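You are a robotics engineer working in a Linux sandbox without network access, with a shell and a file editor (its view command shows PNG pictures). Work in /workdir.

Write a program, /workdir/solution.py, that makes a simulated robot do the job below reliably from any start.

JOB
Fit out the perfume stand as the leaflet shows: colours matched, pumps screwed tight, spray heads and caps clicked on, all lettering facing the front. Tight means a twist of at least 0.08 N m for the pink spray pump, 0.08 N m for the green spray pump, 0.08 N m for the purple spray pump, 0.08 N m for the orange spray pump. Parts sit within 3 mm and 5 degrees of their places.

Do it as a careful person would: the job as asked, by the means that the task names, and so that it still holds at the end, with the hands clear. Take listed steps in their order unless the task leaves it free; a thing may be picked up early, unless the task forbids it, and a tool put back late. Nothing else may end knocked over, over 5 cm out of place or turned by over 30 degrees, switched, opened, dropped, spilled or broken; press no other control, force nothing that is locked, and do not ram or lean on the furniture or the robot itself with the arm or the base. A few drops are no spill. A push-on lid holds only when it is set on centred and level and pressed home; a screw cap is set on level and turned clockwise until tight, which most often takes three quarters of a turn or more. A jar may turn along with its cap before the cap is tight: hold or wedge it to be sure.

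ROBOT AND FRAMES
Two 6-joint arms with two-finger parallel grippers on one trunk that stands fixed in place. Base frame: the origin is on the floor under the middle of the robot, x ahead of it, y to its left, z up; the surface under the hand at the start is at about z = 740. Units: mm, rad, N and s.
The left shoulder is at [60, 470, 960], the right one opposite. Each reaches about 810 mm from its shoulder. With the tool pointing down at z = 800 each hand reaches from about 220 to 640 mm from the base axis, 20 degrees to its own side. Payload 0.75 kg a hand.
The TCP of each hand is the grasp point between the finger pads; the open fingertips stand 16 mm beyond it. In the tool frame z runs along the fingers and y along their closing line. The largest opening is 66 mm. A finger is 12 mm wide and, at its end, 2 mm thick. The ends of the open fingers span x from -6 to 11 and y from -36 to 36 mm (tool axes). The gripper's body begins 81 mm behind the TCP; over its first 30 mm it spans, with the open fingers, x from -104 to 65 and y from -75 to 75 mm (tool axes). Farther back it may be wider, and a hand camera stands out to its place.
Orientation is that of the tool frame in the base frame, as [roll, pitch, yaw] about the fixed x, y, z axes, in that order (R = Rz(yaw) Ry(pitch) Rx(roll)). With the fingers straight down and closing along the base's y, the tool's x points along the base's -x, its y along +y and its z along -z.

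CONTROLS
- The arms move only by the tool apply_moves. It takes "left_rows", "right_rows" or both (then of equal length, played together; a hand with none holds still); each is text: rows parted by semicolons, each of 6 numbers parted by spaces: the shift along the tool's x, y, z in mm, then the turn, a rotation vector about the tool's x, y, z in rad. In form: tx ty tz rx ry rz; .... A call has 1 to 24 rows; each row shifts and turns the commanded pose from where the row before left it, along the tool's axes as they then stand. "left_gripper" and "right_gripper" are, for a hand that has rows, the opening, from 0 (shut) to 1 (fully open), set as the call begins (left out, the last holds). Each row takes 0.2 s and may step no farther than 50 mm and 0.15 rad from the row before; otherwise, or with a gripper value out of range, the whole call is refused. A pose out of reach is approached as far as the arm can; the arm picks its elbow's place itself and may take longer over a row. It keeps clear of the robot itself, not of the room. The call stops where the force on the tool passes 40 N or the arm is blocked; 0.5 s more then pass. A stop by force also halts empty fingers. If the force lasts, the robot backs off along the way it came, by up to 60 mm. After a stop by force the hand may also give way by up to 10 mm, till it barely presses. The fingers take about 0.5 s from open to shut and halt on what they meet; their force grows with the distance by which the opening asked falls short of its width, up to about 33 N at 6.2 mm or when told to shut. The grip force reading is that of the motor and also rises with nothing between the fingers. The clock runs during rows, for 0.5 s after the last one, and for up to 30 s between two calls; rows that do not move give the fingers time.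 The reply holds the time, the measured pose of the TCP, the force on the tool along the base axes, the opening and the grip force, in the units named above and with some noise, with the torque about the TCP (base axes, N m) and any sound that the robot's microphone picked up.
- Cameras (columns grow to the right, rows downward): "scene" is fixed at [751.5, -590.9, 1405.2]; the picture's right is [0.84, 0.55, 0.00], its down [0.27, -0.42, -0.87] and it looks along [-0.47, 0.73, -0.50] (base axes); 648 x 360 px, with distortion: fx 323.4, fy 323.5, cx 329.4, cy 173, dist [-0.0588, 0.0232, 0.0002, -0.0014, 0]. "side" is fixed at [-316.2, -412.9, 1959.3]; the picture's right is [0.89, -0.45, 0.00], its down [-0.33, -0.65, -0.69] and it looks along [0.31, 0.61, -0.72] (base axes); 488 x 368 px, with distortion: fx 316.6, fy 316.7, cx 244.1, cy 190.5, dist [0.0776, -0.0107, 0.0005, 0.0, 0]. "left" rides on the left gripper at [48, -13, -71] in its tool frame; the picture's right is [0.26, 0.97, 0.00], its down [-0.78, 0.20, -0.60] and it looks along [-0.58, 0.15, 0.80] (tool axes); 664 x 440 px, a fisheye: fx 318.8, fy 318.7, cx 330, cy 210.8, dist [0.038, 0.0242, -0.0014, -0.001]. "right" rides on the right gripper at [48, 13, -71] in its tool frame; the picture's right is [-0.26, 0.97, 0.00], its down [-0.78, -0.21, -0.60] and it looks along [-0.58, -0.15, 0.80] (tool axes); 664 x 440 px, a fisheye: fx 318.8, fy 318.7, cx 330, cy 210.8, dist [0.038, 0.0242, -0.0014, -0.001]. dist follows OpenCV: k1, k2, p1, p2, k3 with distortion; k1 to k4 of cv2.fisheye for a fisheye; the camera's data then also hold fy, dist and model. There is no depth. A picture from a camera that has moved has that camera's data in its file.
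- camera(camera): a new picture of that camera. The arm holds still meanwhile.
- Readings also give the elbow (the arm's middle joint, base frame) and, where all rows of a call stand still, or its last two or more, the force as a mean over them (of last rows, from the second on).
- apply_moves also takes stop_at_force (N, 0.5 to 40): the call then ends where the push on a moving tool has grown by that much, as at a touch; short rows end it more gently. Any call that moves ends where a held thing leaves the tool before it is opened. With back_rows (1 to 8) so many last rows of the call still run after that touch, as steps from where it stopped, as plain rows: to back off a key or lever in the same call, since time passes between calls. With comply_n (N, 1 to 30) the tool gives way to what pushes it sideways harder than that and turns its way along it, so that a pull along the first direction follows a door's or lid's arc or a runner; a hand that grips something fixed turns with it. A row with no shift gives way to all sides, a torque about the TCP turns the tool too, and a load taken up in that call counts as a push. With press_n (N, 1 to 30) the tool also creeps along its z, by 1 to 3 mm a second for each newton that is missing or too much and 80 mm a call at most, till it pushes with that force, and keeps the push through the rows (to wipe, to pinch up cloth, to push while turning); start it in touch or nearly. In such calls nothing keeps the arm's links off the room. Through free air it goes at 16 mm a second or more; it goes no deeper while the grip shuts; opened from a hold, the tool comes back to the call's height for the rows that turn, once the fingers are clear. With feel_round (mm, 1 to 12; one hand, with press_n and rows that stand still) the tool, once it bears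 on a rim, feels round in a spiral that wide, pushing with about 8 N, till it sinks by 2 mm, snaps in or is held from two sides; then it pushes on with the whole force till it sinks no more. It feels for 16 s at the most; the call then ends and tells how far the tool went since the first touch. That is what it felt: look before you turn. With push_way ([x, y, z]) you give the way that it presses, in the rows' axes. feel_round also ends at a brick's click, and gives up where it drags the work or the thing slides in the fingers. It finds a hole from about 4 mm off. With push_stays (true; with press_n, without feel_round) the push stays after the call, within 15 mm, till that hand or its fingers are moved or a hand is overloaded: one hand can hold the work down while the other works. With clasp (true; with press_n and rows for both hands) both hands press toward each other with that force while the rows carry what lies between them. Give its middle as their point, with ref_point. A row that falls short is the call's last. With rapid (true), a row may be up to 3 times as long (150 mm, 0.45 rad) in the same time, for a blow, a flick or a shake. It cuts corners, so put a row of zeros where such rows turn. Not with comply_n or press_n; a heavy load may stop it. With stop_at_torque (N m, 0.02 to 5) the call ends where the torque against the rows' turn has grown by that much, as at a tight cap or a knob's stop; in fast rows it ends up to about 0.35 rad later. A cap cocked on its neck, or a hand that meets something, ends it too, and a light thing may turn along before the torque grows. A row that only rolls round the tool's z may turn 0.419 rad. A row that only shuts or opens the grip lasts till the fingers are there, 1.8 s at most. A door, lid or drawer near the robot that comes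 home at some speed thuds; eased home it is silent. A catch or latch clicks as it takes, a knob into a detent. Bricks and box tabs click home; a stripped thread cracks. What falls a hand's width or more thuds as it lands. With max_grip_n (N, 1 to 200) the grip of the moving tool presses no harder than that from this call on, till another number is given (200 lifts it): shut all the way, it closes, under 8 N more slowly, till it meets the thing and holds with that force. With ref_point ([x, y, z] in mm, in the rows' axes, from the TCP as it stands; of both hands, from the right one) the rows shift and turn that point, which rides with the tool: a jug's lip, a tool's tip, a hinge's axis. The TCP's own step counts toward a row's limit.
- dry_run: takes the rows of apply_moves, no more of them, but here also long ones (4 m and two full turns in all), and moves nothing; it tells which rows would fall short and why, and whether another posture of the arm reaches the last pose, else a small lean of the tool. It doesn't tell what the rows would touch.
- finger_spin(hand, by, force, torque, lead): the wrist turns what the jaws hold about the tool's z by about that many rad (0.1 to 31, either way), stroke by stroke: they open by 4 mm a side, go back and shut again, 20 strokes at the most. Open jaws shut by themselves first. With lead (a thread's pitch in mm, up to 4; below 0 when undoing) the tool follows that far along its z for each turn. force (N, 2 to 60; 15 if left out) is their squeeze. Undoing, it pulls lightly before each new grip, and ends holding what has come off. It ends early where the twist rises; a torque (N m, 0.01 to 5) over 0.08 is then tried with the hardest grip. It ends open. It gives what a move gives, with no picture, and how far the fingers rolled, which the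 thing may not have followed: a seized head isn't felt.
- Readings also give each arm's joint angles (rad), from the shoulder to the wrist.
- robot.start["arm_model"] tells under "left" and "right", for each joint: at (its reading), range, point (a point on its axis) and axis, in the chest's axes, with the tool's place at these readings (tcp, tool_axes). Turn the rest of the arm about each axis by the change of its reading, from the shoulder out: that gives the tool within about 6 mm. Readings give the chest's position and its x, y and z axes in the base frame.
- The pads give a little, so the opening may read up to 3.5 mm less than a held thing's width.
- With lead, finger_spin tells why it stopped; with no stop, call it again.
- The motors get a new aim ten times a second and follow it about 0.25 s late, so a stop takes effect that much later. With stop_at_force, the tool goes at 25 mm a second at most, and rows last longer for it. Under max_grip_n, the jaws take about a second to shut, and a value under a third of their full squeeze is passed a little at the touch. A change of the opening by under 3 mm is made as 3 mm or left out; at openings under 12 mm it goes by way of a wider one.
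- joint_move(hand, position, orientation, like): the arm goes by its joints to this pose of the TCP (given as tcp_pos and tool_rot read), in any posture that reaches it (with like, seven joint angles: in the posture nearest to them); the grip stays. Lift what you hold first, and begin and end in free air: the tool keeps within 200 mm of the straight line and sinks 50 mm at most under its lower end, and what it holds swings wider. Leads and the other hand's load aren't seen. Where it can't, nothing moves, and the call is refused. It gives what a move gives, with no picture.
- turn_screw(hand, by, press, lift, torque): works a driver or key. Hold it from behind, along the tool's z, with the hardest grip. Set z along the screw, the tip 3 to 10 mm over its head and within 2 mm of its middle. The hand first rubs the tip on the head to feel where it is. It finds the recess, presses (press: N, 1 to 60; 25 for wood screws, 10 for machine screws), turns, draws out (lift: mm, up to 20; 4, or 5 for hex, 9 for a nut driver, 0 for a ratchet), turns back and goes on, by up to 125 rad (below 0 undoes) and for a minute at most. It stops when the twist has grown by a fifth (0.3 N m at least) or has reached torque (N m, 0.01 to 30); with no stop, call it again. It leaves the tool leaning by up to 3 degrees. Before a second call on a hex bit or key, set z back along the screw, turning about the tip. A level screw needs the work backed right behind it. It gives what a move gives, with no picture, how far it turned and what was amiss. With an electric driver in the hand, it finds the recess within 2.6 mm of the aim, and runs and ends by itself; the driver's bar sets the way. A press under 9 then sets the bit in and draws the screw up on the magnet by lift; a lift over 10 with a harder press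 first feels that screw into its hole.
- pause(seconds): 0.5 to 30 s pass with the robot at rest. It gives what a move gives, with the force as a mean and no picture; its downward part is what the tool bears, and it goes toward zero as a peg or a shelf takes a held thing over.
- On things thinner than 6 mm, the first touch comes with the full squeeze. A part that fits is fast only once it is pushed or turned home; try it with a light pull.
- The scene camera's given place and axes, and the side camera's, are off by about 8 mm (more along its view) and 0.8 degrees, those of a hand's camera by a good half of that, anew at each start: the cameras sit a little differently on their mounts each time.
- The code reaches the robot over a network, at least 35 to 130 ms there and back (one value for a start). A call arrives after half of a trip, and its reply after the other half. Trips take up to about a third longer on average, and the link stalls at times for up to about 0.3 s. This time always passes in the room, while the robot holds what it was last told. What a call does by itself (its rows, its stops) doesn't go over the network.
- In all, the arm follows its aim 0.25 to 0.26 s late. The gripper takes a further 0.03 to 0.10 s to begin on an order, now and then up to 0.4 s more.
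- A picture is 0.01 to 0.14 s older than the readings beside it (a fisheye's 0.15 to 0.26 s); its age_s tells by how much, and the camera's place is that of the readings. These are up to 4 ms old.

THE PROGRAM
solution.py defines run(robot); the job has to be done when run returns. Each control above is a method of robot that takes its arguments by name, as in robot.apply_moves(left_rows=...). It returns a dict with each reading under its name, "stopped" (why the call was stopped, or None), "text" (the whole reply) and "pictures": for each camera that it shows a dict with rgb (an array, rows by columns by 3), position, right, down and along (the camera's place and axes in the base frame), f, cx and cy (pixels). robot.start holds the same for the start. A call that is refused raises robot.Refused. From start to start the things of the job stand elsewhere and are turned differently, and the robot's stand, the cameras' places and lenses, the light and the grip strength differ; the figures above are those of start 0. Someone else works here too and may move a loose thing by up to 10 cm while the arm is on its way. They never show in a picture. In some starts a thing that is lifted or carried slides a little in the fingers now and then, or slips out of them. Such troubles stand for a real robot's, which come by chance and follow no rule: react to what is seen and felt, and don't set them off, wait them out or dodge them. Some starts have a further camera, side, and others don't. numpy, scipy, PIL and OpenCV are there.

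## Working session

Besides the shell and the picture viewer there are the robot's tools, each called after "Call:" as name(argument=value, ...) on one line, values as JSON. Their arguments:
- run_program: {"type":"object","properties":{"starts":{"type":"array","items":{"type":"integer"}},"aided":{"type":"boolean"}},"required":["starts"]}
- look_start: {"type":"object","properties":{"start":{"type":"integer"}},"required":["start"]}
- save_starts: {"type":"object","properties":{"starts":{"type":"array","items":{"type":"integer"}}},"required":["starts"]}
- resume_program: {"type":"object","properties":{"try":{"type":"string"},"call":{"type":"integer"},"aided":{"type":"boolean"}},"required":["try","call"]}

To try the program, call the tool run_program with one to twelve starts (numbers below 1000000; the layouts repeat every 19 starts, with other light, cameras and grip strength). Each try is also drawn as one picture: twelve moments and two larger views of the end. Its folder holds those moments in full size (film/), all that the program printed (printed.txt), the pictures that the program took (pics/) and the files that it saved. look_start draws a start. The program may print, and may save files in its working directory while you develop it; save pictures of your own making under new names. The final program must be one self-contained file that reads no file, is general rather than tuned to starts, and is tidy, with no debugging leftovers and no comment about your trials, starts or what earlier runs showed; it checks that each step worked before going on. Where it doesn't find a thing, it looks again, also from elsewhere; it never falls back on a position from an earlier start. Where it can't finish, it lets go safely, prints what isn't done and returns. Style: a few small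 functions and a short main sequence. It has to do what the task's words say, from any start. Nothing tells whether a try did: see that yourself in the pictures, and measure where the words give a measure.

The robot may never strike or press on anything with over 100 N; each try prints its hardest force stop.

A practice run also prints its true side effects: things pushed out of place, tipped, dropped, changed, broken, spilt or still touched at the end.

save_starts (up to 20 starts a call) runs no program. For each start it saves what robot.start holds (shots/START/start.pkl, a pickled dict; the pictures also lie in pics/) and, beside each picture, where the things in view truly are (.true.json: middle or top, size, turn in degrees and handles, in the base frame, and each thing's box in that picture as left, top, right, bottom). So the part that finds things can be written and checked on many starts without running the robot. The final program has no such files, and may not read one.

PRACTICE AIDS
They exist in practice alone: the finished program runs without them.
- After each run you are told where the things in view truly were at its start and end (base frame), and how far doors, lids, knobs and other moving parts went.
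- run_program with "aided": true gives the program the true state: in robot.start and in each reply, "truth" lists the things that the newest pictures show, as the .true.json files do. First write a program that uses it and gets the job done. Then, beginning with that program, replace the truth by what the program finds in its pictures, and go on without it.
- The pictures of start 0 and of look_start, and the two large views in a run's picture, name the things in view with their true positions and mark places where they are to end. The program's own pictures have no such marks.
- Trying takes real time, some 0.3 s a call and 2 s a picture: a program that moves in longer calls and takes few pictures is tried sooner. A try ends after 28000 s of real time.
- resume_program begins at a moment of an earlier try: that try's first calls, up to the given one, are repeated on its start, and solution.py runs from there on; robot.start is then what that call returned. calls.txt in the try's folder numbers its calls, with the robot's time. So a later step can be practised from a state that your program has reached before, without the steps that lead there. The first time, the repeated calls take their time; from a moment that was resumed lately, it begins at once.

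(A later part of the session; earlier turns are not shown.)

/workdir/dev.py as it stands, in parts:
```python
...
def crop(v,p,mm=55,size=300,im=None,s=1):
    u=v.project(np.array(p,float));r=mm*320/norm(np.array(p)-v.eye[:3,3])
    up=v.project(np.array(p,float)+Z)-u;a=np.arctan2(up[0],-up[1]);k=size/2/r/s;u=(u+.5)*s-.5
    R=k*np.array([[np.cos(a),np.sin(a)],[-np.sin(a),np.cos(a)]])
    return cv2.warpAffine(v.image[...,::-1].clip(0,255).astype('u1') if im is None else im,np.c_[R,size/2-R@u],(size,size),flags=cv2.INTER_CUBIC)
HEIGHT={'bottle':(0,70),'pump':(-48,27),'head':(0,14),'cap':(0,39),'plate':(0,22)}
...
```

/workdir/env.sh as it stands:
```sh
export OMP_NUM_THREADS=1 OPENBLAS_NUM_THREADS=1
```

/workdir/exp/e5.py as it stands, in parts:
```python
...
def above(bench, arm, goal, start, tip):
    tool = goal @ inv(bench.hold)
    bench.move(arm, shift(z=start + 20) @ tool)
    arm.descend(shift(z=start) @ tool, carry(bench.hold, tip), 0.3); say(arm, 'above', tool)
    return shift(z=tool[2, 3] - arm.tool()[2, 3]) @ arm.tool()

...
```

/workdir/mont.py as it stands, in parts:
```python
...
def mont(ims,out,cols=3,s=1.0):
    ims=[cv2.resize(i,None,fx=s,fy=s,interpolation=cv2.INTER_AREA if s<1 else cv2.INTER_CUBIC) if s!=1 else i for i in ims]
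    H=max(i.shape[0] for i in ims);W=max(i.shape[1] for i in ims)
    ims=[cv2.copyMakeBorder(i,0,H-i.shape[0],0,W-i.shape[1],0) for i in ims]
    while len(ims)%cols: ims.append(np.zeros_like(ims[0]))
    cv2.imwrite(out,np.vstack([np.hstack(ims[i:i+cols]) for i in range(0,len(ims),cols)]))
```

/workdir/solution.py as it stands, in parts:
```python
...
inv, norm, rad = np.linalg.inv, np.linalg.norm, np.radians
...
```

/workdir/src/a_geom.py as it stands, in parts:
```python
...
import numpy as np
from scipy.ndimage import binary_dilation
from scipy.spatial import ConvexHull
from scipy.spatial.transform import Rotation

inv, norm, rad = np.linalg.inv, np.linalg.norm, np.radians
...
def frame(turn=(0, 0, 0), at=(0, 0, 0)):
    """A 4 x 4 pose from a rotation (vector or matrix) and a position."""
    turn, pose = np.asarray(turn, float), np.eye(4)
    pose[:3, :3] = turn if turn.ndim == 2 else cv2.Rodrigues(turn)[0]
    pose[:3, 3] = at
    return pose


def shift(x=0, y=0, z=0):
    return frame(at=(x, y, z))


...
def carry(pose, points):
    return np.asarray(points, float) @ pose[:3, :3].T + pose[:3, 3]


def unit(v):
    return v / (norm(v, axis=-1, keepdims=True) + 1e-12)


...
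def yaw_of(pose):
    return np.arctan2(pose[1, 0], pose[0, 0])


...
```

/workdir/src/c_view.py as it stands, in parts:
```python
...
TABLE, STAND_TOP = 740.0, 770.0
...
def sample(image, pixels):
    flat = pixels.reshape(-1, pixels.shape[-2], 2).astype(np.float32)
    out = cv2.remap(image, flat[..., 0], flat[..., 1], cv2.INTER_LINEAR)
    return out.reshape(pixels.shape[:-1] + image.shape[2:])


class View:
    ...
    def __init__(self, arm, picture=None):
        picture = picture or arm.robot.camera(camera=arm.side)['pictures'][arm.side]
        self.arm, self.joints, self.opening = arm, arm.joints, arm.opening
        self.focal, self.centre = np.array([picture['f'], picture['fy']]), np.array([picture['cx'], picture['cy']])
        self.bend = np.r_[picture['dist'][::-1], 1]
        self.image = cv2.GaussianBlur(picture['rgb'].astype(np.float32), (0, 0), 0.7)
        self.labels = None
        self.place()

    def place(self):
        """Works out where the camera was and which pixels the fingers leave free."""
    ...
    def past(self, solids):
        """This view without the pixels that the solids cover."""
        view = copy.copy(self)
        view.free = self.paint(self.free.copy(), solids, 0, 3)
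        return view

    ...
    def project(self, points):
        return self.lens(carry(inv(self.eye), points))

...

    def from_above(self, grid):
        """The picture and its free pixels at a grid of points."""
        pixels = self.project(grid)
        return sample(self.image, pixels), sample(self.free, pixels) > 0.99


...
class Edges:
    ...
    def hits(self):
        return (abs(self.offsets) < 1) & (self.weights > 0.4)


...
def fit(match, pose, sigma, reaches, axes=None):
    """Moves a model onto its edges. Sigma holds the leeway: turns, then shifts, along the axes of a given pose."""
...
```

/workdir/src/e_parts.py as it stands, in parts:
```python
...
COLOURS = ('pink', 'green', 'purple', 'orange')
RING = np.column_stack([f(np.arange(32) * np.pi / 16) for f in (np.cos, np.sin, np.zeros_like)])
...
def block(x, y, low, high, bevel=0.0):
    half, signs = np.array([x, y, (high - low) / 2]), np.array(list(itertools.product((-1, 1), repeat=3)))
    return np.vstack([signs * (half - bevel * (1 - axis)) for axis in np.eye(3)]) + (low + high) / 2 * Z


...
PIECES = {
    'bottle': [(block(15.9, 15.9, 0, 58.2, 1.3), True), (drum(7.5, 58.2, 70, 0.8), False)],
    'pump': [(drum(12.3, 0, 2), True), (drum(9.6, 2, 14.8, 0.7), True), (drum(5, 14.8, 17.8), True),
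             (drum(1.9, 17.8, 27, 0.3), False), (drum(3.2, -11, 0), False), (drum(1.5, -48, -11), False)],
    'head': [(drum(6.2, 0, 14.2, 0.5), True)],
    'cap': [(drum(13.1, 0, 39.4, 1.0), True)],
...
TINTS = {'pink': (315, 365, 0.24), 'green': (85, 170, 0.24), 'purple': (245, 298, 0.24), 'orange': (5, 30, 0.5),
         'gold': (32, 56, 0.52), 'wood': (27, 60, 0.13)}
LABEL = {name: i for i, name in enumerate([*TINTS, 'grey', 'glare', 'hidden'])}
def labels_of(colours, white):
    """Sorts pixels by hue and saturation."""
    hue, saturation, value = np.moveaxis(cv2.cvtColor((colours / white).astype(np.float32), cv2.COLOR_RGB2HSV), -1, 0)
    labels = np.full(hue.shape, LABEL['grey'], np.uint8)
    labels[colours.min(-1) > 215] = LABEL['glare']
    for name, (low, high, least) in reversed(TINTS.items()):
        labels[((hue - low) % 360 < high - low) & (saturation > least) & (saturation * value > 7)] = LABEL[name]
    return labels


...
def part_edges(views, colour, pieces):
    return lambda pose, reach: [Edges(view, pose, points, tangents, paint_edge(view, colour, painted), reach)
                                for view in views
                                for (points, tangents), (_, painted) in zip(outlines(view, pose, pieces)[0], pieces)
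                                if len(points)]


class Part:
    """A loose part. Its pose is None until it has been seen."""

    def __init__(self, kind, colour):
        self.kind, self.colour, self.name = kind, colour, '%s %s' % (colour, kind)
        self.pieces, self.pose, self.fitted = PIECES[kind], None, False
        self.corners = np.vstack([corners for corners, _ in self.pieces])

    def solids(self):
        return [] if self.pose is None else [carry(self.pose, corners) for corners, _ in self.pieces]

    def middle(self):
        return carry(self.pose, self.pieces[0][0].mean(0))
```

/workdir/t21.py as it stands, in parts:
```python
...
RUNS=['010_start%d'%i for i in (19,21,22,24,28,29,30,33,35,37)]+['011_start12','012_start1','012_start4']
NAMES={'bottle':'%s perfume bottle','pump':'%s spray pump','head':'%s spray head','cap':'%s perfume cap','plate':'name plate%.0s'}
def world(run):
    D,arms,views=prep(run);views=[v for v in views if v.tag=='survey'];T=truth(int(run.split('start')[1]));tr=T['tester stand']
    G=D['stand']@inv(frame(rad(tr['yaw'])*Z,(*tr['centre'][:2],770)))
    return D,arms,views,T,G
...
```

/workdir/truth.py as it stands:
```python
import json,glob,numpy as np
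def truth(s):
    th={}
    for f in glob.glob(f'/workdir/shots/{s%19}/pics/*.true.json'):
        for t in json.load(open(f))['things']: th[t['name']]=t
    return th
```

```bash
cd /workdir && . ./env.sh && cat > src/f_find.py <<'E'


# ---------------------------------------------------------------- finding parts

WORKSPACE = np.array([(170, -560, TABLE + 2), (760, 600, TABLE + 84)])
TRAY_TOP, RACK_TOP, VOXEL = 748.0, 801.0, 4.0


def votes(views, points):
    """For each label and point, in how many pictures the point falls on that label."""
    counts = np.zeros((len(LABEL), len(points)), np.float32)
    for view in views:
        counts[view.labels_at(view.project(points)), np.arange(len(points))] += 1
    return counts


def nearest_views(views, point, count=10):
    """The closest of the pictures that show a point."""
    seeing = [view for view in views if view.labels_at(view.project(point)) != LABEL['hidden']]
    return sorted(seeing, key=lambda view: norm(view.eye[:3, 3] - point))[:count]


def outside(solids, points):
    """How far points lie outside the nearest of some convex solids."""
    faces = [ConvexHull(corners).equations for corners in solids]
    return np.min([(points @ face[:, :3].T + face[:, 3]).max(1) for face in faces], 0, initial=99)


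def coloured_voxels(views, low=WORKSPACE[0], high=WORKSPACE[1]):
    """For each colour, the points on which the pictures agree. Glare and other colours may merely hide them."""
    axes = [np.arange(a, b, VOXEL) for a, b in zip(np.maximum(low, WORKSPACE[0]), np.minimum(high, WORKSPACE[1]))]
    points = np.stack(np.meshgrid(*axes), -1).reshape(-1, 3)
    counts = votes(views, points)
    weights = np.array([{'wood': 1, 'grey': 1, 'hidden': 0}.get(name, 0.4) for name in LABEL])
    return {colour: points[counts[LABEL[colour]] > 0.5 * (weights @ counts + 0.6 * counts[LABEL[colour]] + 1.1)]
            for colour in TINTS}


def clumps(points, radius, count):
    """The middles of the largest heaps of points, seen from above."""
    middles = []
    while len(points) > 2 and len(middles) < count:
        tree = cKDTree(points[:, :2])
        densest = points[tree.query_ball_point(points[:, :2], radius, return_length=True).argmax()]
        heap = norm(points[:, :2] - densest[:2], axis=1) < 1.3 * radius
        middles.append(points[heap].mean(0))
        points = points[norm(points[:, :2] - middles[-1][:2], axis=1) > 1.5 * radius]
    return middles


def postures(kind):
    """The ways in which a part may stand or lie, with the heights of its origin, leaving out those that look alike."""
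    standing = {'bottle': range(0, 90, 15), 'plate': range(0, 180, 3)}.get(kind, [0])
    lying = {'pump': range(0, 360, 20), 'plate': []}.get(kind, range(0, 180, 15))
    floors = np.array([TABLE, TRAY_TOP, STAND_TOP])
    tipped = frame(rad(99 if kind == 'pump' else 90) * X)
    radius = -carry(tipped, PIECES[kind][0][0])[:, 2].min()
    return ([(frame(rad(yaw) * Z), [RACK_TOP] if kind == 'pump' else floors) for yaw in standing]
            + [(frame(rad(yaw) * Z) @ tipped, floors + radius) for yaw in lying])


def likeness(views, part, pose, moves=np.zeros((1, 3))):
    """For each move of a pose: how much more of the part's colour lies just inside its outline than just outside."""
    total, weight = np.zeros(len(moves)), np.zeros(len(moves))
    colour = np.array([{part.colour: 1, 'glare': 0.4}.get(name, 0) for name in LABEL])
    trust = np.array([{part.colour: 1, 'wood': 1, 'grey': 1, 'hidden': 0}.get(name, 0.4) for name in LABEL])
    body, middle = carry(pose, part.body), carry(pose, part.body.mean(0))
    for view in views:
        hull = cv2.convexHull(view.project(body).astype(np.float32))[:, 0]
        loop = np.vstack([hull, hull[:1]])
        length = np.r_[0, np.cumsum(norm(np.diff(loop, axis=0), axis=1))]
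        rim = np.column_stack([np.interp(np.arange(36) * length[-1] / 36, length, side) for side in loop.T])
        out = unit(np.roll(rim, -1, 0) - np.roll(rim, 1, 0))[:, ::-1] * [1, -1]
        rim = rim + (view.project(middle + moves) - view.project(middle))[:, None]
        for gap in np.array([1.2, 2.5]) + np.array([0.004, 0.012]) * length[-1]:
            inner, outer = view.labels_at(rim - gap * out), view.labels_at(rim + gap * out)
            seen = trust[inner] * (outer != LABEL['hidden'])
            total, weight = total + (seen * (colour[inner] - colour[outer])).sum(1), weight + seen.sum(1)
    return total / (weight + 20)


def guesses(views, part, voxels):
    """Poses of a part at the heaps of voxels, best first, with their scores."""
    found, size = [], np.ptp(part.body, axis=0).max()
    span = np.linspace(-1, 1, 9) * min(4 + size / 5, 16)
    for middle in clumps(voxels, min(size / 2, 25), 5):
        near = nearest_views(views, middle, 8)
        for turn, heights in postures(part.kind):
            pose = shift(*(middle - carry(turn, part.body.mean(0)))[:2], heights[0]) @ turn
            moves = np.array(list(itertools.product(span, span, np.subtract(heights, heights[0]))))
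            scores = likeness(near, part, pose, moves)
            found.append((scores.max(), shift(*moves[scores.argmax()]) @ pose))
    return sorted(found, key=lambda guess: -guess[0])
E
python3 - <<'E'
p='/workdir/src/a_geom.py';s=open(p).read()
s=s.replace("from scipy.ndimage import binary_dilation\nfrom scipy.spatial import ConvexHull\n","from scipy.spatial import ConvexHull, cKDTree\n");open(p,'w').write(s)
p='/workdir/src/c_view.py';s=open(p).read()
s=s.replace("""    def from_above(""","""    def labels_at(self, pixels):
        if self.labels is None:
            self.labels = labels_of(self.image, self.arm.white)
        column, row = np.moveaxis(np.clip(pixels + 0.5, 0, np.subtract(self.free.shape[::-1], 1)).astype(int), -1, 0)
        return np.where(self.free[row, column] > 0, self.labels[row, column], LABEL['hidden'])

    def from_above(""");open(p,'w').write(s)
p='/workdir/src/e_parts.py';s=open(p).read()
s=s.replace("""        self.corners = np.vstack([corners for corners, _ in self.pieces])
""","""        self.corners = np.vstack([corners for corners, _ in self.pieces])
        self.body = np.vstack([corners for corners, painted in self.pieces if painted])
""");open(p,'w').write(s)
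E
cat > t22.py <<'E'
from t21 import *
for run in sys.argv[1:] or RUNS:
    D,arms,views,T,G=world(run);t0=time.time();V=coloured_voxels(views);print(run,time.time()-t0,{c:len(v) for c,v in V.items()})
    for c in COLOURS+('gold',):
        vox=V[c]
        for k in (('bottle','cap','pump','head') if c!='gold' else ('plate',)):
            part=Part(k,c);t0=time.time();gs=guesses(views,part,vox);t=T.get(NAMES[k]%c);out=[];shown=[]
            for sc,g in gs:
                ctr=carry(g,sum(HEIGHT[k])/2*Z)
                if any(norm(ctr-a)<25 and abs(g[:3,2]@b)>.6 for a,b in shown): continue
                shown.append((ctr,g[:3,2]))
                out.append('%s t%d s%.2f'%((ctr-carry(G,t['centre']) if t else ctr).round(),np.degrees(np.arccos(g[2,2])),sc))
            print('  ',c,k,t and t['tilt'],'%.1f'%(time.time()-t0),' | '.join(out[:3]))
            if gs: part.pose=gs[0][1];vox=vox[outside(part.solids(),vox)>6]
E
timeout 500 python3 t22.py 010_start28 010_start22
```

```text
010_start28 3.1260318756103516 {'pink': 4144, 'green': 2319, 'purple': 3714, 'orange': 6935, 'gold': 50, 'wood': 275335}
   pink bottle 0 0.8 [1. 4. 0.] t0 s0.80 | [ 12.  21. -19.] t90 s0.61 | [-15. -18.  11.] t90 s0.44
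   pink cap 0 0.6 [1. 0. 0.] t0 s0.67 | [ 4. -8. -6.] t90 s0.38 | [184. 508.   0.] t0 s0.38
   pink pump 99 0.9 [ 2. -1.  1.] t99 s0.72 | [ 22. -23.   1.] t99 s0.59 | [  2. -29.   1.] t99 s0.58
   pink head 0 0.6 [225. 554.  -1.] t90 s0.39 | [226. 556.  -1.] t90 s0.37 | [224. 554.  -0.] t0 s0.36
   green bottle 0 0.8 [-3. -1.  0.] t0 s0.56 | [  48. -506.  -19.] t90 s0.32 | [  27. -538.  -19.] t90 s0.31
   green cap 0 0.6 [ 2. -1.  0.] t0 s0.83 | [ 5. -7. -6.] t90 s0.48 | [-7. -2. 16.] t90 s0.39
   green pump 0 0.8 [ 4. -2. -0.] t0 s0.77 | [-64.  83. -29.] t99 s0.38 | [-92.  94. -29.] t99 s0.37
   green head 0 0.6 [ 1. -0. -0.] t0 s0.88 | [ 1. -2. -1.] t90 s0.71 | [ 1. -2. -1.] t90 s0.62
   purple bottle 90 0.8 [-1.  4. -0.] t90 s0.68 | [-17.  12.  27.] t0 s0.33 | [19. 14. -0.] t90 s0.33
   purple cap 0 0.6 [ 1. -0.  0.] t0 s0.77 | [-8.  3. 16.] t90 s0.44 | [ 7. -6. -6.] t90 s0.44
   purple pump 0 0.9 [ 2. -1. -0.] t0 s0.70 | [ -72. -141.   -7.] t99 s0.39 | [ 80. 315. -29.] t99 s0.38
   purple head 0 0.6 [222. 414.  -1.] t90 s0.34 | [222. 414.  -1.] t90 s0.32 | [222. 414.  -0.] t0 s0.29
   orange bottle 0 0.8 [-3.  2.  0.] t0 s0.72 | [  8.  19. -19.] t90 s0.48 | [-196. -384.  -27.] t90 s0.39
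   orange cap None 0.6 [ 447. -121.  768.] t0 s0.88 | [ 453. -127.  761.] t90 s0.49 | [ 444. -127.  761.] t90 s0.42
   orange pump 0 0.7 [-264.  107.   -7.] t99 s0.29 | [-280.   81.  -29.] t99 s0.27 | [-289.  122.   -7.] t99 s0.26
   orange head None 0.5 [239. -79. 776.] t90 s0.31 | [244. -77. 747.] t0 s0.31 | [243. -79. 746.] t90 s0.27
   gold plate 0 1.6 [-1. 23. -1.] t0 s0.24 | [ -9. -37.  -1.] t0 s0.18 | [ 3. 55. -1.] t0 s0.14
010_start22 2.9602653980255127 {'pink': 3950, 'green': 3475, 'purple': 3497, 'orange': 1775, 'gold': 60, 'wood': 268150}
   pink bottle 0 0.9 [0. 4. 0.] t0 s0.71 | [ 11.  21. -19.] t90 s0.50 | [ 17.  -7. -19.] t90 s0.40
   pink cap 0 0.6 [1. 1. 0.] t0 s0.75 | [ 4. -7. -6.] t90 s0.46 | [ 7.  4. -6.] t90 s0.33
   pink pump 0 0.9 [ 3.  0. -0.] t0 s0.63 | [-86. -67. -29.] t99 s0.30 | [-74. -48. -29.] t99 s0.29
   pink head 0 0.6 [232. 615.  -1.] t90 s0.29 | [72. 45. 21.] t90 s0.28 | [74. 35. -8.] t0 s0.28
   green bottle 0 0.9 [-4.  2.  0.] t0 s0.74 | [  6.  19. -19.] t90 s0.42 | [ -8.   5. -19.] t90 s0.39
   green cap 0 0.6 [0. 1. 0.] t0 s0.78 | [ 6. -8. -6.] t90 s0.48 | [-6. 10. 16.] t90 s0.45
   green pump 0 0.8 [ 3.  0. -0.] t0 s0.71 | [-72.  86.  -7.] t99 s0.27 | [-97. 106.  -7.] t99 s0.26
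   green head 0 0.6 [ 70. -62.  21.] t90 s0.26 | [ 55. -21.  22.] t0 s0.26 | [ 70. -62.  21.] t90 s0.25
   purple bottle 0 0.8 [-1.  1.  0.] t0 s0.65 | [ 17.   1. -19.] t90 s0.44 | [  5.  22. -19.] t90 s0.42
   purple cap 0 0.6 [1. 0. 0.] t0 s0.73 | [-5. 12. 16.] t90 s0.40 | [ 1. -6. -6.] t90 s0.38
   purple pump 0 0.9 [ 2.  1. -0.] t0 s0.73 | [ -72. -138.   -7.] t99 s0.38 | [ -97. -124.   -7.] t99 s0.34
   purple head 0 0.6 [ 51. -21.  21.] t90 s0.26 | [ 51. -21.  22.] t0 s0.26 | [ 54. -30.  21.] t90 s0.25
   orange bottle 90 0.8 [ 2. 13. -0.] t90 s0.48 | [  56. -302.    8.] t90 s0.34 | [  62. -300.   27.] t0 s0.30
   orange cap None 0.6 [ 315. -191.  768.] t0 s0.82 | [ 318. -197.  761.] t90 s0.52 | [ 306. -191.  761.] t90 s0.34
   orange pump 0 0.9 [ 3.  1. -0.] t0 s0.67 | [-71.  84. -29.] t99 s0.32 | [172. 199.  -0.] t0 s0.28
   orange head None 0.6 [ 319. -209.  776.] t90 s0.23 | [ 317. -209.  776.] t90 s0.21 | [ 317. -234.  746.] t90 s0.20
   gold plate 0 1.6 [ -1. -30.  -1.] t0 s0.25 | [-6. 27. -1.] t0 s0.24 | [-6. 59. -1.] t0 s0.13
```

```bash
cd /workdir && . ./env.sh && cat > t23.py <<'E'
from t21 import *
ims=[]
for run,name in (('010_start28','name plate'),('010_start22','name plate'),('010_start33','name plate'),('010_start21','purple perfume cap'),('010_start35','purple perfume cap'),('010_start22','orange perfume bottle')):
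    D,arms,views,T,G=world(run);p=carry(G,T[name]['centre'])
    vs=nearest_views(views,p,7);vs+=vs[-1:]*(7-len(vs))
    ims+=[crop(v,p,{'e':70,'p':32}[name[-1]] if 'bottle' not in name else 50,230) for v in vs]
mont(ims,'v/m.png',7)
E
timeout 200 python3 t23.py
```

```text
(no output)
```

View /workdir/v/m.png

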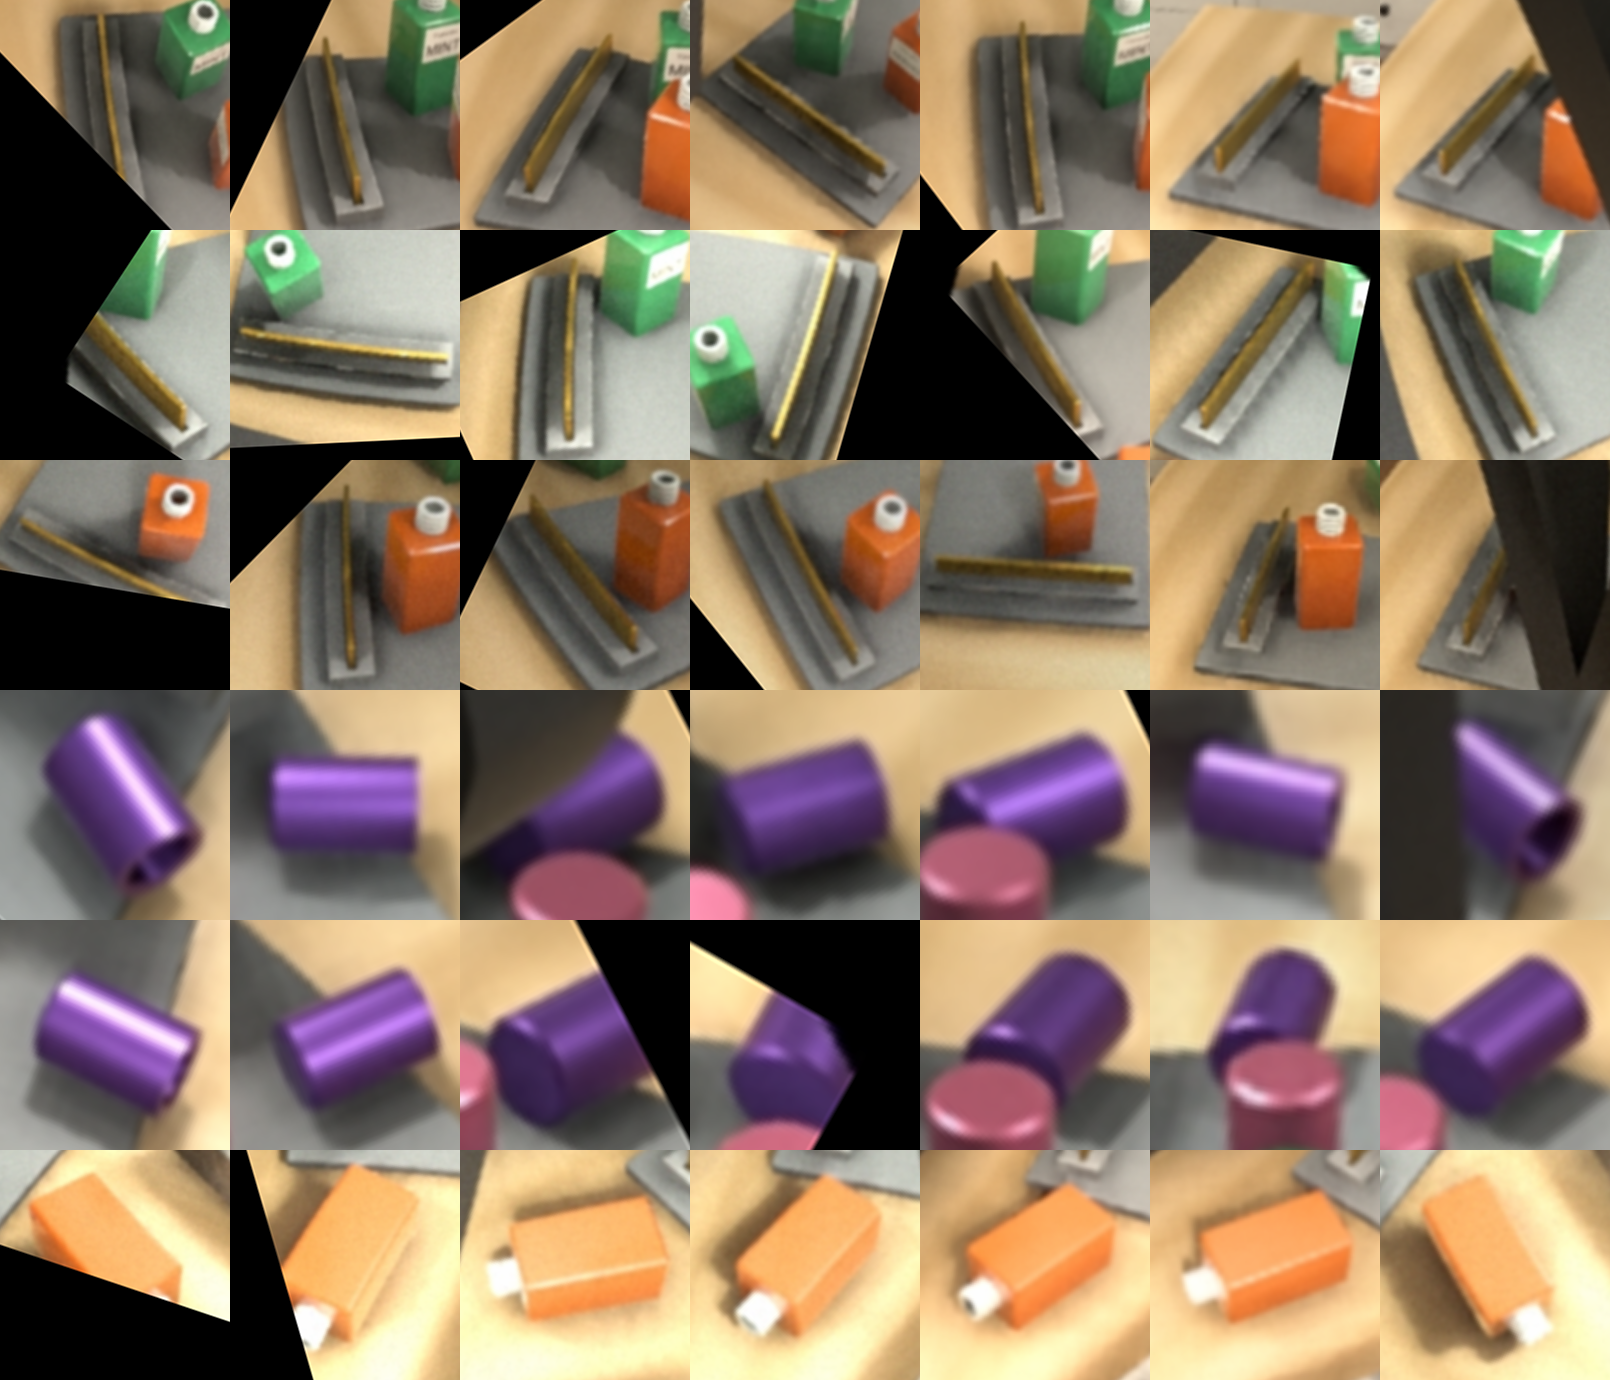

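```bash
cd /workdir && . ./env.sh && python3 - <<'E'
p='/workdir/src/e_parts.py';s=open(p).read()
s=s.replace("""    labels[colours.min(-1) > 215] = LABEL['glare']
""","""    labels[colours.max(-1) > 240] = LABEL['glare']
""")
s=s.replace("""LABEL[name]
    return labels""","""LABEL[name]
    labels[(colours[..., 0] > 240) & (hue > 5) & (hue < 37) & (saturation > 0.42)] = LABEL['orange']
    return labels""")
a=s.index('class Part:')
s=s[:a]+'''def patch(xs, zs, y):
    return np.array([(x, y, z) for x in xs for z in zs])


def disc(radius):
    return np.vstack([RING[::4] * 0.2, RING[::2] * 0.5, RING[1::2] * 0.75, RING]) * radius


# What tells apart the poses of a part that have the same outline: the step from one such pose to the next,
# how many there are, and the place and facing of the mark (a label, an opening or lettering).
Mark = collections.namedtuple('Mark', 'step count points facing')
MARKS = {'bottle': Mark(frame(np.pi / 2 * Z), 4, patch(np.linspace(-9, 9, 6), [24, 27, 30, 33, 42, 45, 48, 51], -15.9), -Y),
         'pump': Mark(np.eye(4), 1, disc(9), -Z),
         'head': Mark(frame(np.pi * X, 14.2 * Z), 2, disc(4), -Z),
         'cap': Mark(frame(np.pi * X, 39.4 * Z), 2, disc(10), -Z),
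         'plate': Mark(frame(np.pi * Z), 2, patch(np.linspace(-45, 45, 46), [11.5, 13, 14.5], -1.5), -Y)}


class Part:
    """A loose part. Its pose is None until it has been seen."""

    def __init__(self, kind, colour):
        self.kind, self.colour, self.name = kind, colour, '%s %s' % (colour, kind)
        self.pieces, self.mark, self.pose, self.fitted = PIECES[kind], MARKS[kind], None, False
        self.corners = np.vstack([corners for corners, _ in self.pieces])
        self.showing = [(block(60, 1.5, 9, 22), True)] if kind == 'plate' else self.pieces[:4]
        self.body = np.vstack([corners for corners, painted in self.showing if painted])
        self.evidence = np.zeros(self.mark.count)

    def solids(self):
        return [] if self.pose is None else [carry(self.pose, corners) for corners, _ in self.pieces]

    def middle(self):
        return carry(self.pose, self.body.mean(0))

    def alike(self):
        return [self.pose @ np.linalg.matrix_power(self.mark.step, k) for k in range(self.mark.count)]
'''
open(p,'w').write(s)
p='/workdir/src/f_find.py';s=open(p).read()
s=s.replace('''def coloured_voxels(views, low=WORKSPACE[0], high=WORKSPACE[1]):
    """For each colour, the points on which the pictures agree. Glare and other colours may merely hide them."""
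    axes = [np.arange(a, b, VOXEL) for a, b in zip(np.maximum(low, WORKSPACE[0]), np.minimum(high, WORKSPACE[1]))]
    points = np.stack(np.meshgrid(*axes), -1).reshape(-1, 3)
    counts = votes(views, points)
    weights = np.array([{'wood': 1, 'grey': 1, 'hidden': 0}.get(name, 0.4) for name in LABEL])
    return {colour: points[counts[LABEL[colour]] > 0.5 * (weights @ counts + 0.6 * counts[LABEL[colour]] + 1.1)]
            for colour in TINTS}
''','''def voxels(low, high, step):
    return np.stack(np.meshgrid(*[np.arange(a, b, step) for a, b in zip(low, high)]), -1).reshape(-1, 3)


def trust_for(colour):
    """How much each label says about a colour. Glare and other colours may merely hide it."""
    return np.array([{colour: 1, 'wood': 1, 'grey': 1, 'hidden': 0}.get(name, 0.4) for name in LABEL])


def coloured(counts, colour):
    return counts[LABEL[colour]] > 0.45 * trust_for(colour) @ counts + 0.6
''')
s=s.replace("""        densest = points[tree.query_ball_point(points[:, :2], radius, return_length=True).argmax()]
""","""        near, far = (tree.query_ball_point(points[:, :2], r, return_length=True) for r in (radius, 2 * radius))
        densest = points[np.argmax(near - 0.3 * far)]
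""")
s=s.replace("""    trust = np.array([{part.colour: 1, 'wood': 1, 'grey': 1, 'hidden': 0}.get(name, 0.4) for name in LABEL])
""","""    trust = trust_for(part.colour)
""")
a=s.index('def guesses(')
s=s[:a]+'''def guesses(views, part, points):
    """For each heap of coloured points, the pose in which a part looks most like it. The best comes first."""
    found, size = [], np.ptp(part.body, axis=0).max()
    span = np.linspace(-1, 1, 9) * min(4 + size / 5, 16)
    for middle in clumps(points, size / 2, 8):
        near, tries = nearest_views(views, middle, 8), []
        for turn, heights in postures(part.kind):
            pose = shift(*(middle - carry(turn, part.body.mean(0)))[:2], heights[0]) @ turn
            moves = np.array(list(itertools.product(span, span, np.subtract(heights, heights[0]))))
            scores = likeness(near, part, pose, moves)
            tries.append((scores.max(), shift(*moves[scores.argmax()]) @ pose))
        found.append(max(tries, key=lambda guess: guess[0]))
    return [pose for _, pose in sorted(found, key=lambda guess: -guess[0])]


def refine(views, part, pose, leeway=4.0):
    """Fits a part's outline to the pictures. Gives the pose and the edges."""
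    tilt = 0.002 if abs(pose[2, 2]) > 0.99 else 0.06
    return fit(part_edges(views, part.colour, part.showing), pose, [tilt, tilt, 0.12, leeway, leeway, 1.5],
               (10, 7, 5, 3, 2, 2), shift(*carry(pose, part.body.mean(0))))[:2]


def recognise(views, part, points):
    """Gives a part the pose at which the pictures show it, or None."""
    fits = []
    for guess in guesses(views, part, points)[:2]:
        near = nearest_views(views, carry(guess, part.body.mean(0)), 8)
        lying = part.kind == 'bottle' and guess[2, 2] < 0.5
        ends = [refine(near, part, pose) for pose in [guess, guess @ frame(np.pi * X, 58.2 * Z)][:1 + lying]]
        pose, _ = max(ends, key=lambda found: sum(edges.hits().sum() for edges in found[1]))
        fits.append((likeness(near, part, pose)[0], pose))
        DBG.append((part.name, round(fits[-1][0], 2), [int(sum(edges.hits().sum() for edges in e[1])) for e in ends]))
    score, pose = max(fits, key=lambda found: found[0], default=(0, None))
    part.pose = pose if score > 0.3 else None
    part.evidence = np.zeros(part.mark.count)


def mark_shows(view, part, pose):
    """From -1 to 1: how surely a picture shows a part's mark where this pose has it."""
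    points = carry(pose, part.mark.points)
    towards = view.eye[:3, 3] - points.mean(0)
    facing = unit(towards) @ pose[:3, :3] @ part.mark.facing
    pixels = view.project(points)
    labels = view.labels_at(pixels)
    if facing < 0.2 or (labels == LABEL['hidden']).mean() > 0.1:
        return 0
    weight, own = min(facing * 320 / norm(towards), 1) ** 2, labels == LABEL[part.colour]
    if part.kind == 'bottle':
        label = part.mark.points[:, 2] > 38
        return weight * own[~label].mean() ** 2 * (1 - 2 * own[label].mean())
    light = np.log(sample(view.image, pixels[None])[0].mean(1) + 10)
    plane = np.c_[part.mark.points, np.ones(len(points))]
    mottling = np.std(light - plane @ np.linalg.lstsq(plane, light, rcond=None)[0])
    DBG.append((part.name, round(facing, 2), round(weight, 2), round(own.mean(), 2), round(mottling, 3)))
    return weight * own.mean() * np.clip(mottling / 0.08 - 1, -1, 1)


def turn_right_way(views, part, others):
    """Adds what the pictures tell about a part's mark, and takes the likeliest of its look-alike poses."""
    for view in views:
        distance = norm(part.middle() - view.eye[:3, 3])
        clear = view.past([solid for solid in others if norm(solid.mean(0) - view.eye[:3, 3]) < distance])
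        part.evidence += [mark_shows(clear, part, pose) for pose in part.alike()]
    best = np.argmax(part.evidence + 0.01 * (np.arange(part.mark.count) == 0))
    part.pose, part.evidence = part.alike()[best], np.roll(part.evidence, -best)


def find_parts(views, parts, known, low=WORKSPACE[0], high=WORKSPACE[1]):
    """Looks for parts, the largest first. Known are the solids that they cannot be in, by colour."""
    points = voxels(np.maximum(low, WORKSPACE[0]), np.minimum(high, WORKSPACE[1]), VOXEL)
    counts = votes(views, points)
    for colour in {part.colour for part in parts}:
        left, taken = points[coloured(counts, colour)], list(known.get(colour, []))
        left = left[outside(known[None], left) > 3]
        for part in sorted((part for part in parts if part.colour == colour), key=lambda part: -ConvexHull(part.body).volume):
            clear = [view.past(taken) for view in views]
            left = left[coloured(votes(clear, left), colour)]
            recognise(clear, part, left)
            taken += part.solids()


def find_leaflet(views):
    """The leaflet as a flight of solids. Its dark print lies on a plane that leans away from the robot."""
    points = voxels((380, -520, TABLE + 30), (900, 620, TABLE + 290), 6.0)
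    seen, dark = np.zeros((2, len(points)))
    for view in views:
        light, pixels = view.image.mean(2), view.project(points)
        ink = light < 0.7 * cv2.morphologyEx(light, cv2.MORPH_CLOSE, np.ones((25, 25)))
        column, row = np.clip(pixels + 0.5, 0, np.subtract(light.shape[::-1], 1)).astype(int).T
        seen, dark = seen + view.free[row, column], dark + view.free[row, column] * ink[row, column]
    points = points[(dark > 0.7 * seen + 1) & (points[:, 2] > TABLE + 85)]
    planes = [frame(rad(yaw) * Z, TABLE * Z) @ frame(rad(20) * Y) for yaw in range(-30, 31)]
    depths = [np.sort(carry(inv(plane), points)[:, 0]) for plane in planes]
    crowds = np.array([np.searchsorted(d, d + 8) - np.searchsorted(d, d - 8) for d in depths])
    if not crowds.size or crowds.max() < 30:
        return []
    i, j = np.unravel_index(crowds.argmax(), crowds.shape)
    local = carry(inv(planes[i]), points)
    print_on = np.sort(local[abs(local[:, 0] - depths[i][j]) < 8, 1])
    first = np.argmax(np.searchsorted(print_on, print_on + 410) - np.arange(len(print_on)))
    side = print_on[(print_on >= print_on[first]) & (print_on < print_on[first] + 410)]
    foot = frame(yaw_of(planes[i]) * Z) @ shift(depths[i][j] / np.cos(rad(20)), (side[0] + side[-1]) / 2)
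    DBG.append((crowds.max(), len(points), side[-1] - side[0]))
    half = 235 - (side[-1] - side[0] - 380) / 2
    return [carry(foot, block(70 - 0.18 * z, half, TABLE, TABLE + z + 15) + (64 + 0.18 * z) * X) for z in range(0, 300, 15)]
'''
open(p,'w').write(s)
p='/workdir/src/c_view.py';s=open(p).read()
s=s.replace("""        self.labels = None
        self.place()""","""        self.labels = {}
        self.place()""")
s=s.replace("""        if self.labels is None:
            self.labels = labels_of(self.image, self.arm.white)
""","""        if not self.labels:
            self.labels['all'] = labels_of(self.image, self.arm.white)
""").replace("self.labels[row, column]","self.labels['all'][row, column]")
open(p,'w').write(s)
E
cat > t24.py <<'E'
from t21 import *
import dev
DBG=dev.DBG=[]
ims=[]
for run in sys.argv[1:] or RUNS:
    D,arms,views,T,G=world(run);t0=time.time()
    L=find_leaflet(views);print(run,'leaflet',DBG,L[0].mean(0)-D['stand'][:3,3],round(time.time()-t0,1));DBG.clear()
    v=views[5];im=v.image[...,::-1].clip(0,255).astype('u1').copy();v2=views[11];im2=v2.image[...,::-1].clip(0,255).astype('u1').copy()
    for vv,ii in((v,im),(v2,im2)):
      for s in L:
        top=s[s[:,2]>s[:,2].max()-1];n=np.argsort(top[:,0])[:6];e=top[n];a,b=e[e[:,1].argmin()],e[e[:,1].argmax()]
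        cv2.polylines(ii,[vv.project(np.linspace(a,b,20)-15*Z).astype(np.int32)],False,(0,0,255),1)
      ims.append(cv2.rotate(ii,cv2.ROTATE_180))
mont(ims,'v/m.png',5,.5)
E
timeout 500 python3 t24.py
```

```text
010_start19 leaflet [(np.int64(646), 3139, np.float64(399.4752075822895))] [306.51  46.89 -22.5 ] 1.8
010_start21 leaflet [(np.int64(514), 2441, np.float64(397.4339433412819))] [226.07  -1.99 -22.5 ] 1.6
010_start22 leaflet [(np.int64(263), 990, np.float64(367.74486624049456))] [303.83  17.52 -22.5 ] 1.6
010_start24 leaflet [(np.int64(468), 1496, np.float64(390.0))] [228.29  44.54 -22.5 ] 1.6
010_start28 leaflet [(np.int64(436), 2247, np.float64(402.0933750564486))] [299.4   -6.19 -22.5 ] 1.6
010_start29 leaflet [(np.int64(221), 768, np.float64(394.87901003664))] [311.15  26.61 -22.5 ] 1.7
010_start30 leaflet [(np.int64(645), 2935, np.float64(394.11764802779203))] [251.1   11.05 -22.5 ] 1.6
010_start33 leaflet [(np.int64(637), 3959, np.float64(396.0))] [301.67  44.08 -22.5 ] 1.7
010_start35 leaflet [(np.int64(522), 2316, np.float64(394.7624177692917))] [290.12  31.61 -22.5 ] 1.7
010_start37 leaflet [(np.int64(617), 3321, np.float64(393.65390686844376))] [327.57  43.51 -22.5 ] 1.7
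011_start12 leaflet [(np.int64(554), 2879, np.float64(390.0))] [296.23   6.78 -22.5 ] 1.7
012_start1 leaflet [(np.int64(457), 1914, np.float64(397.55220994456977))] [244.89  24.39 -22.5 ] 1.5
012_start4 leaflet [(np.int64(442), 1684, np.float64(392.4128178519122))] [283.79  88.   -22.5 ] 1.7
```

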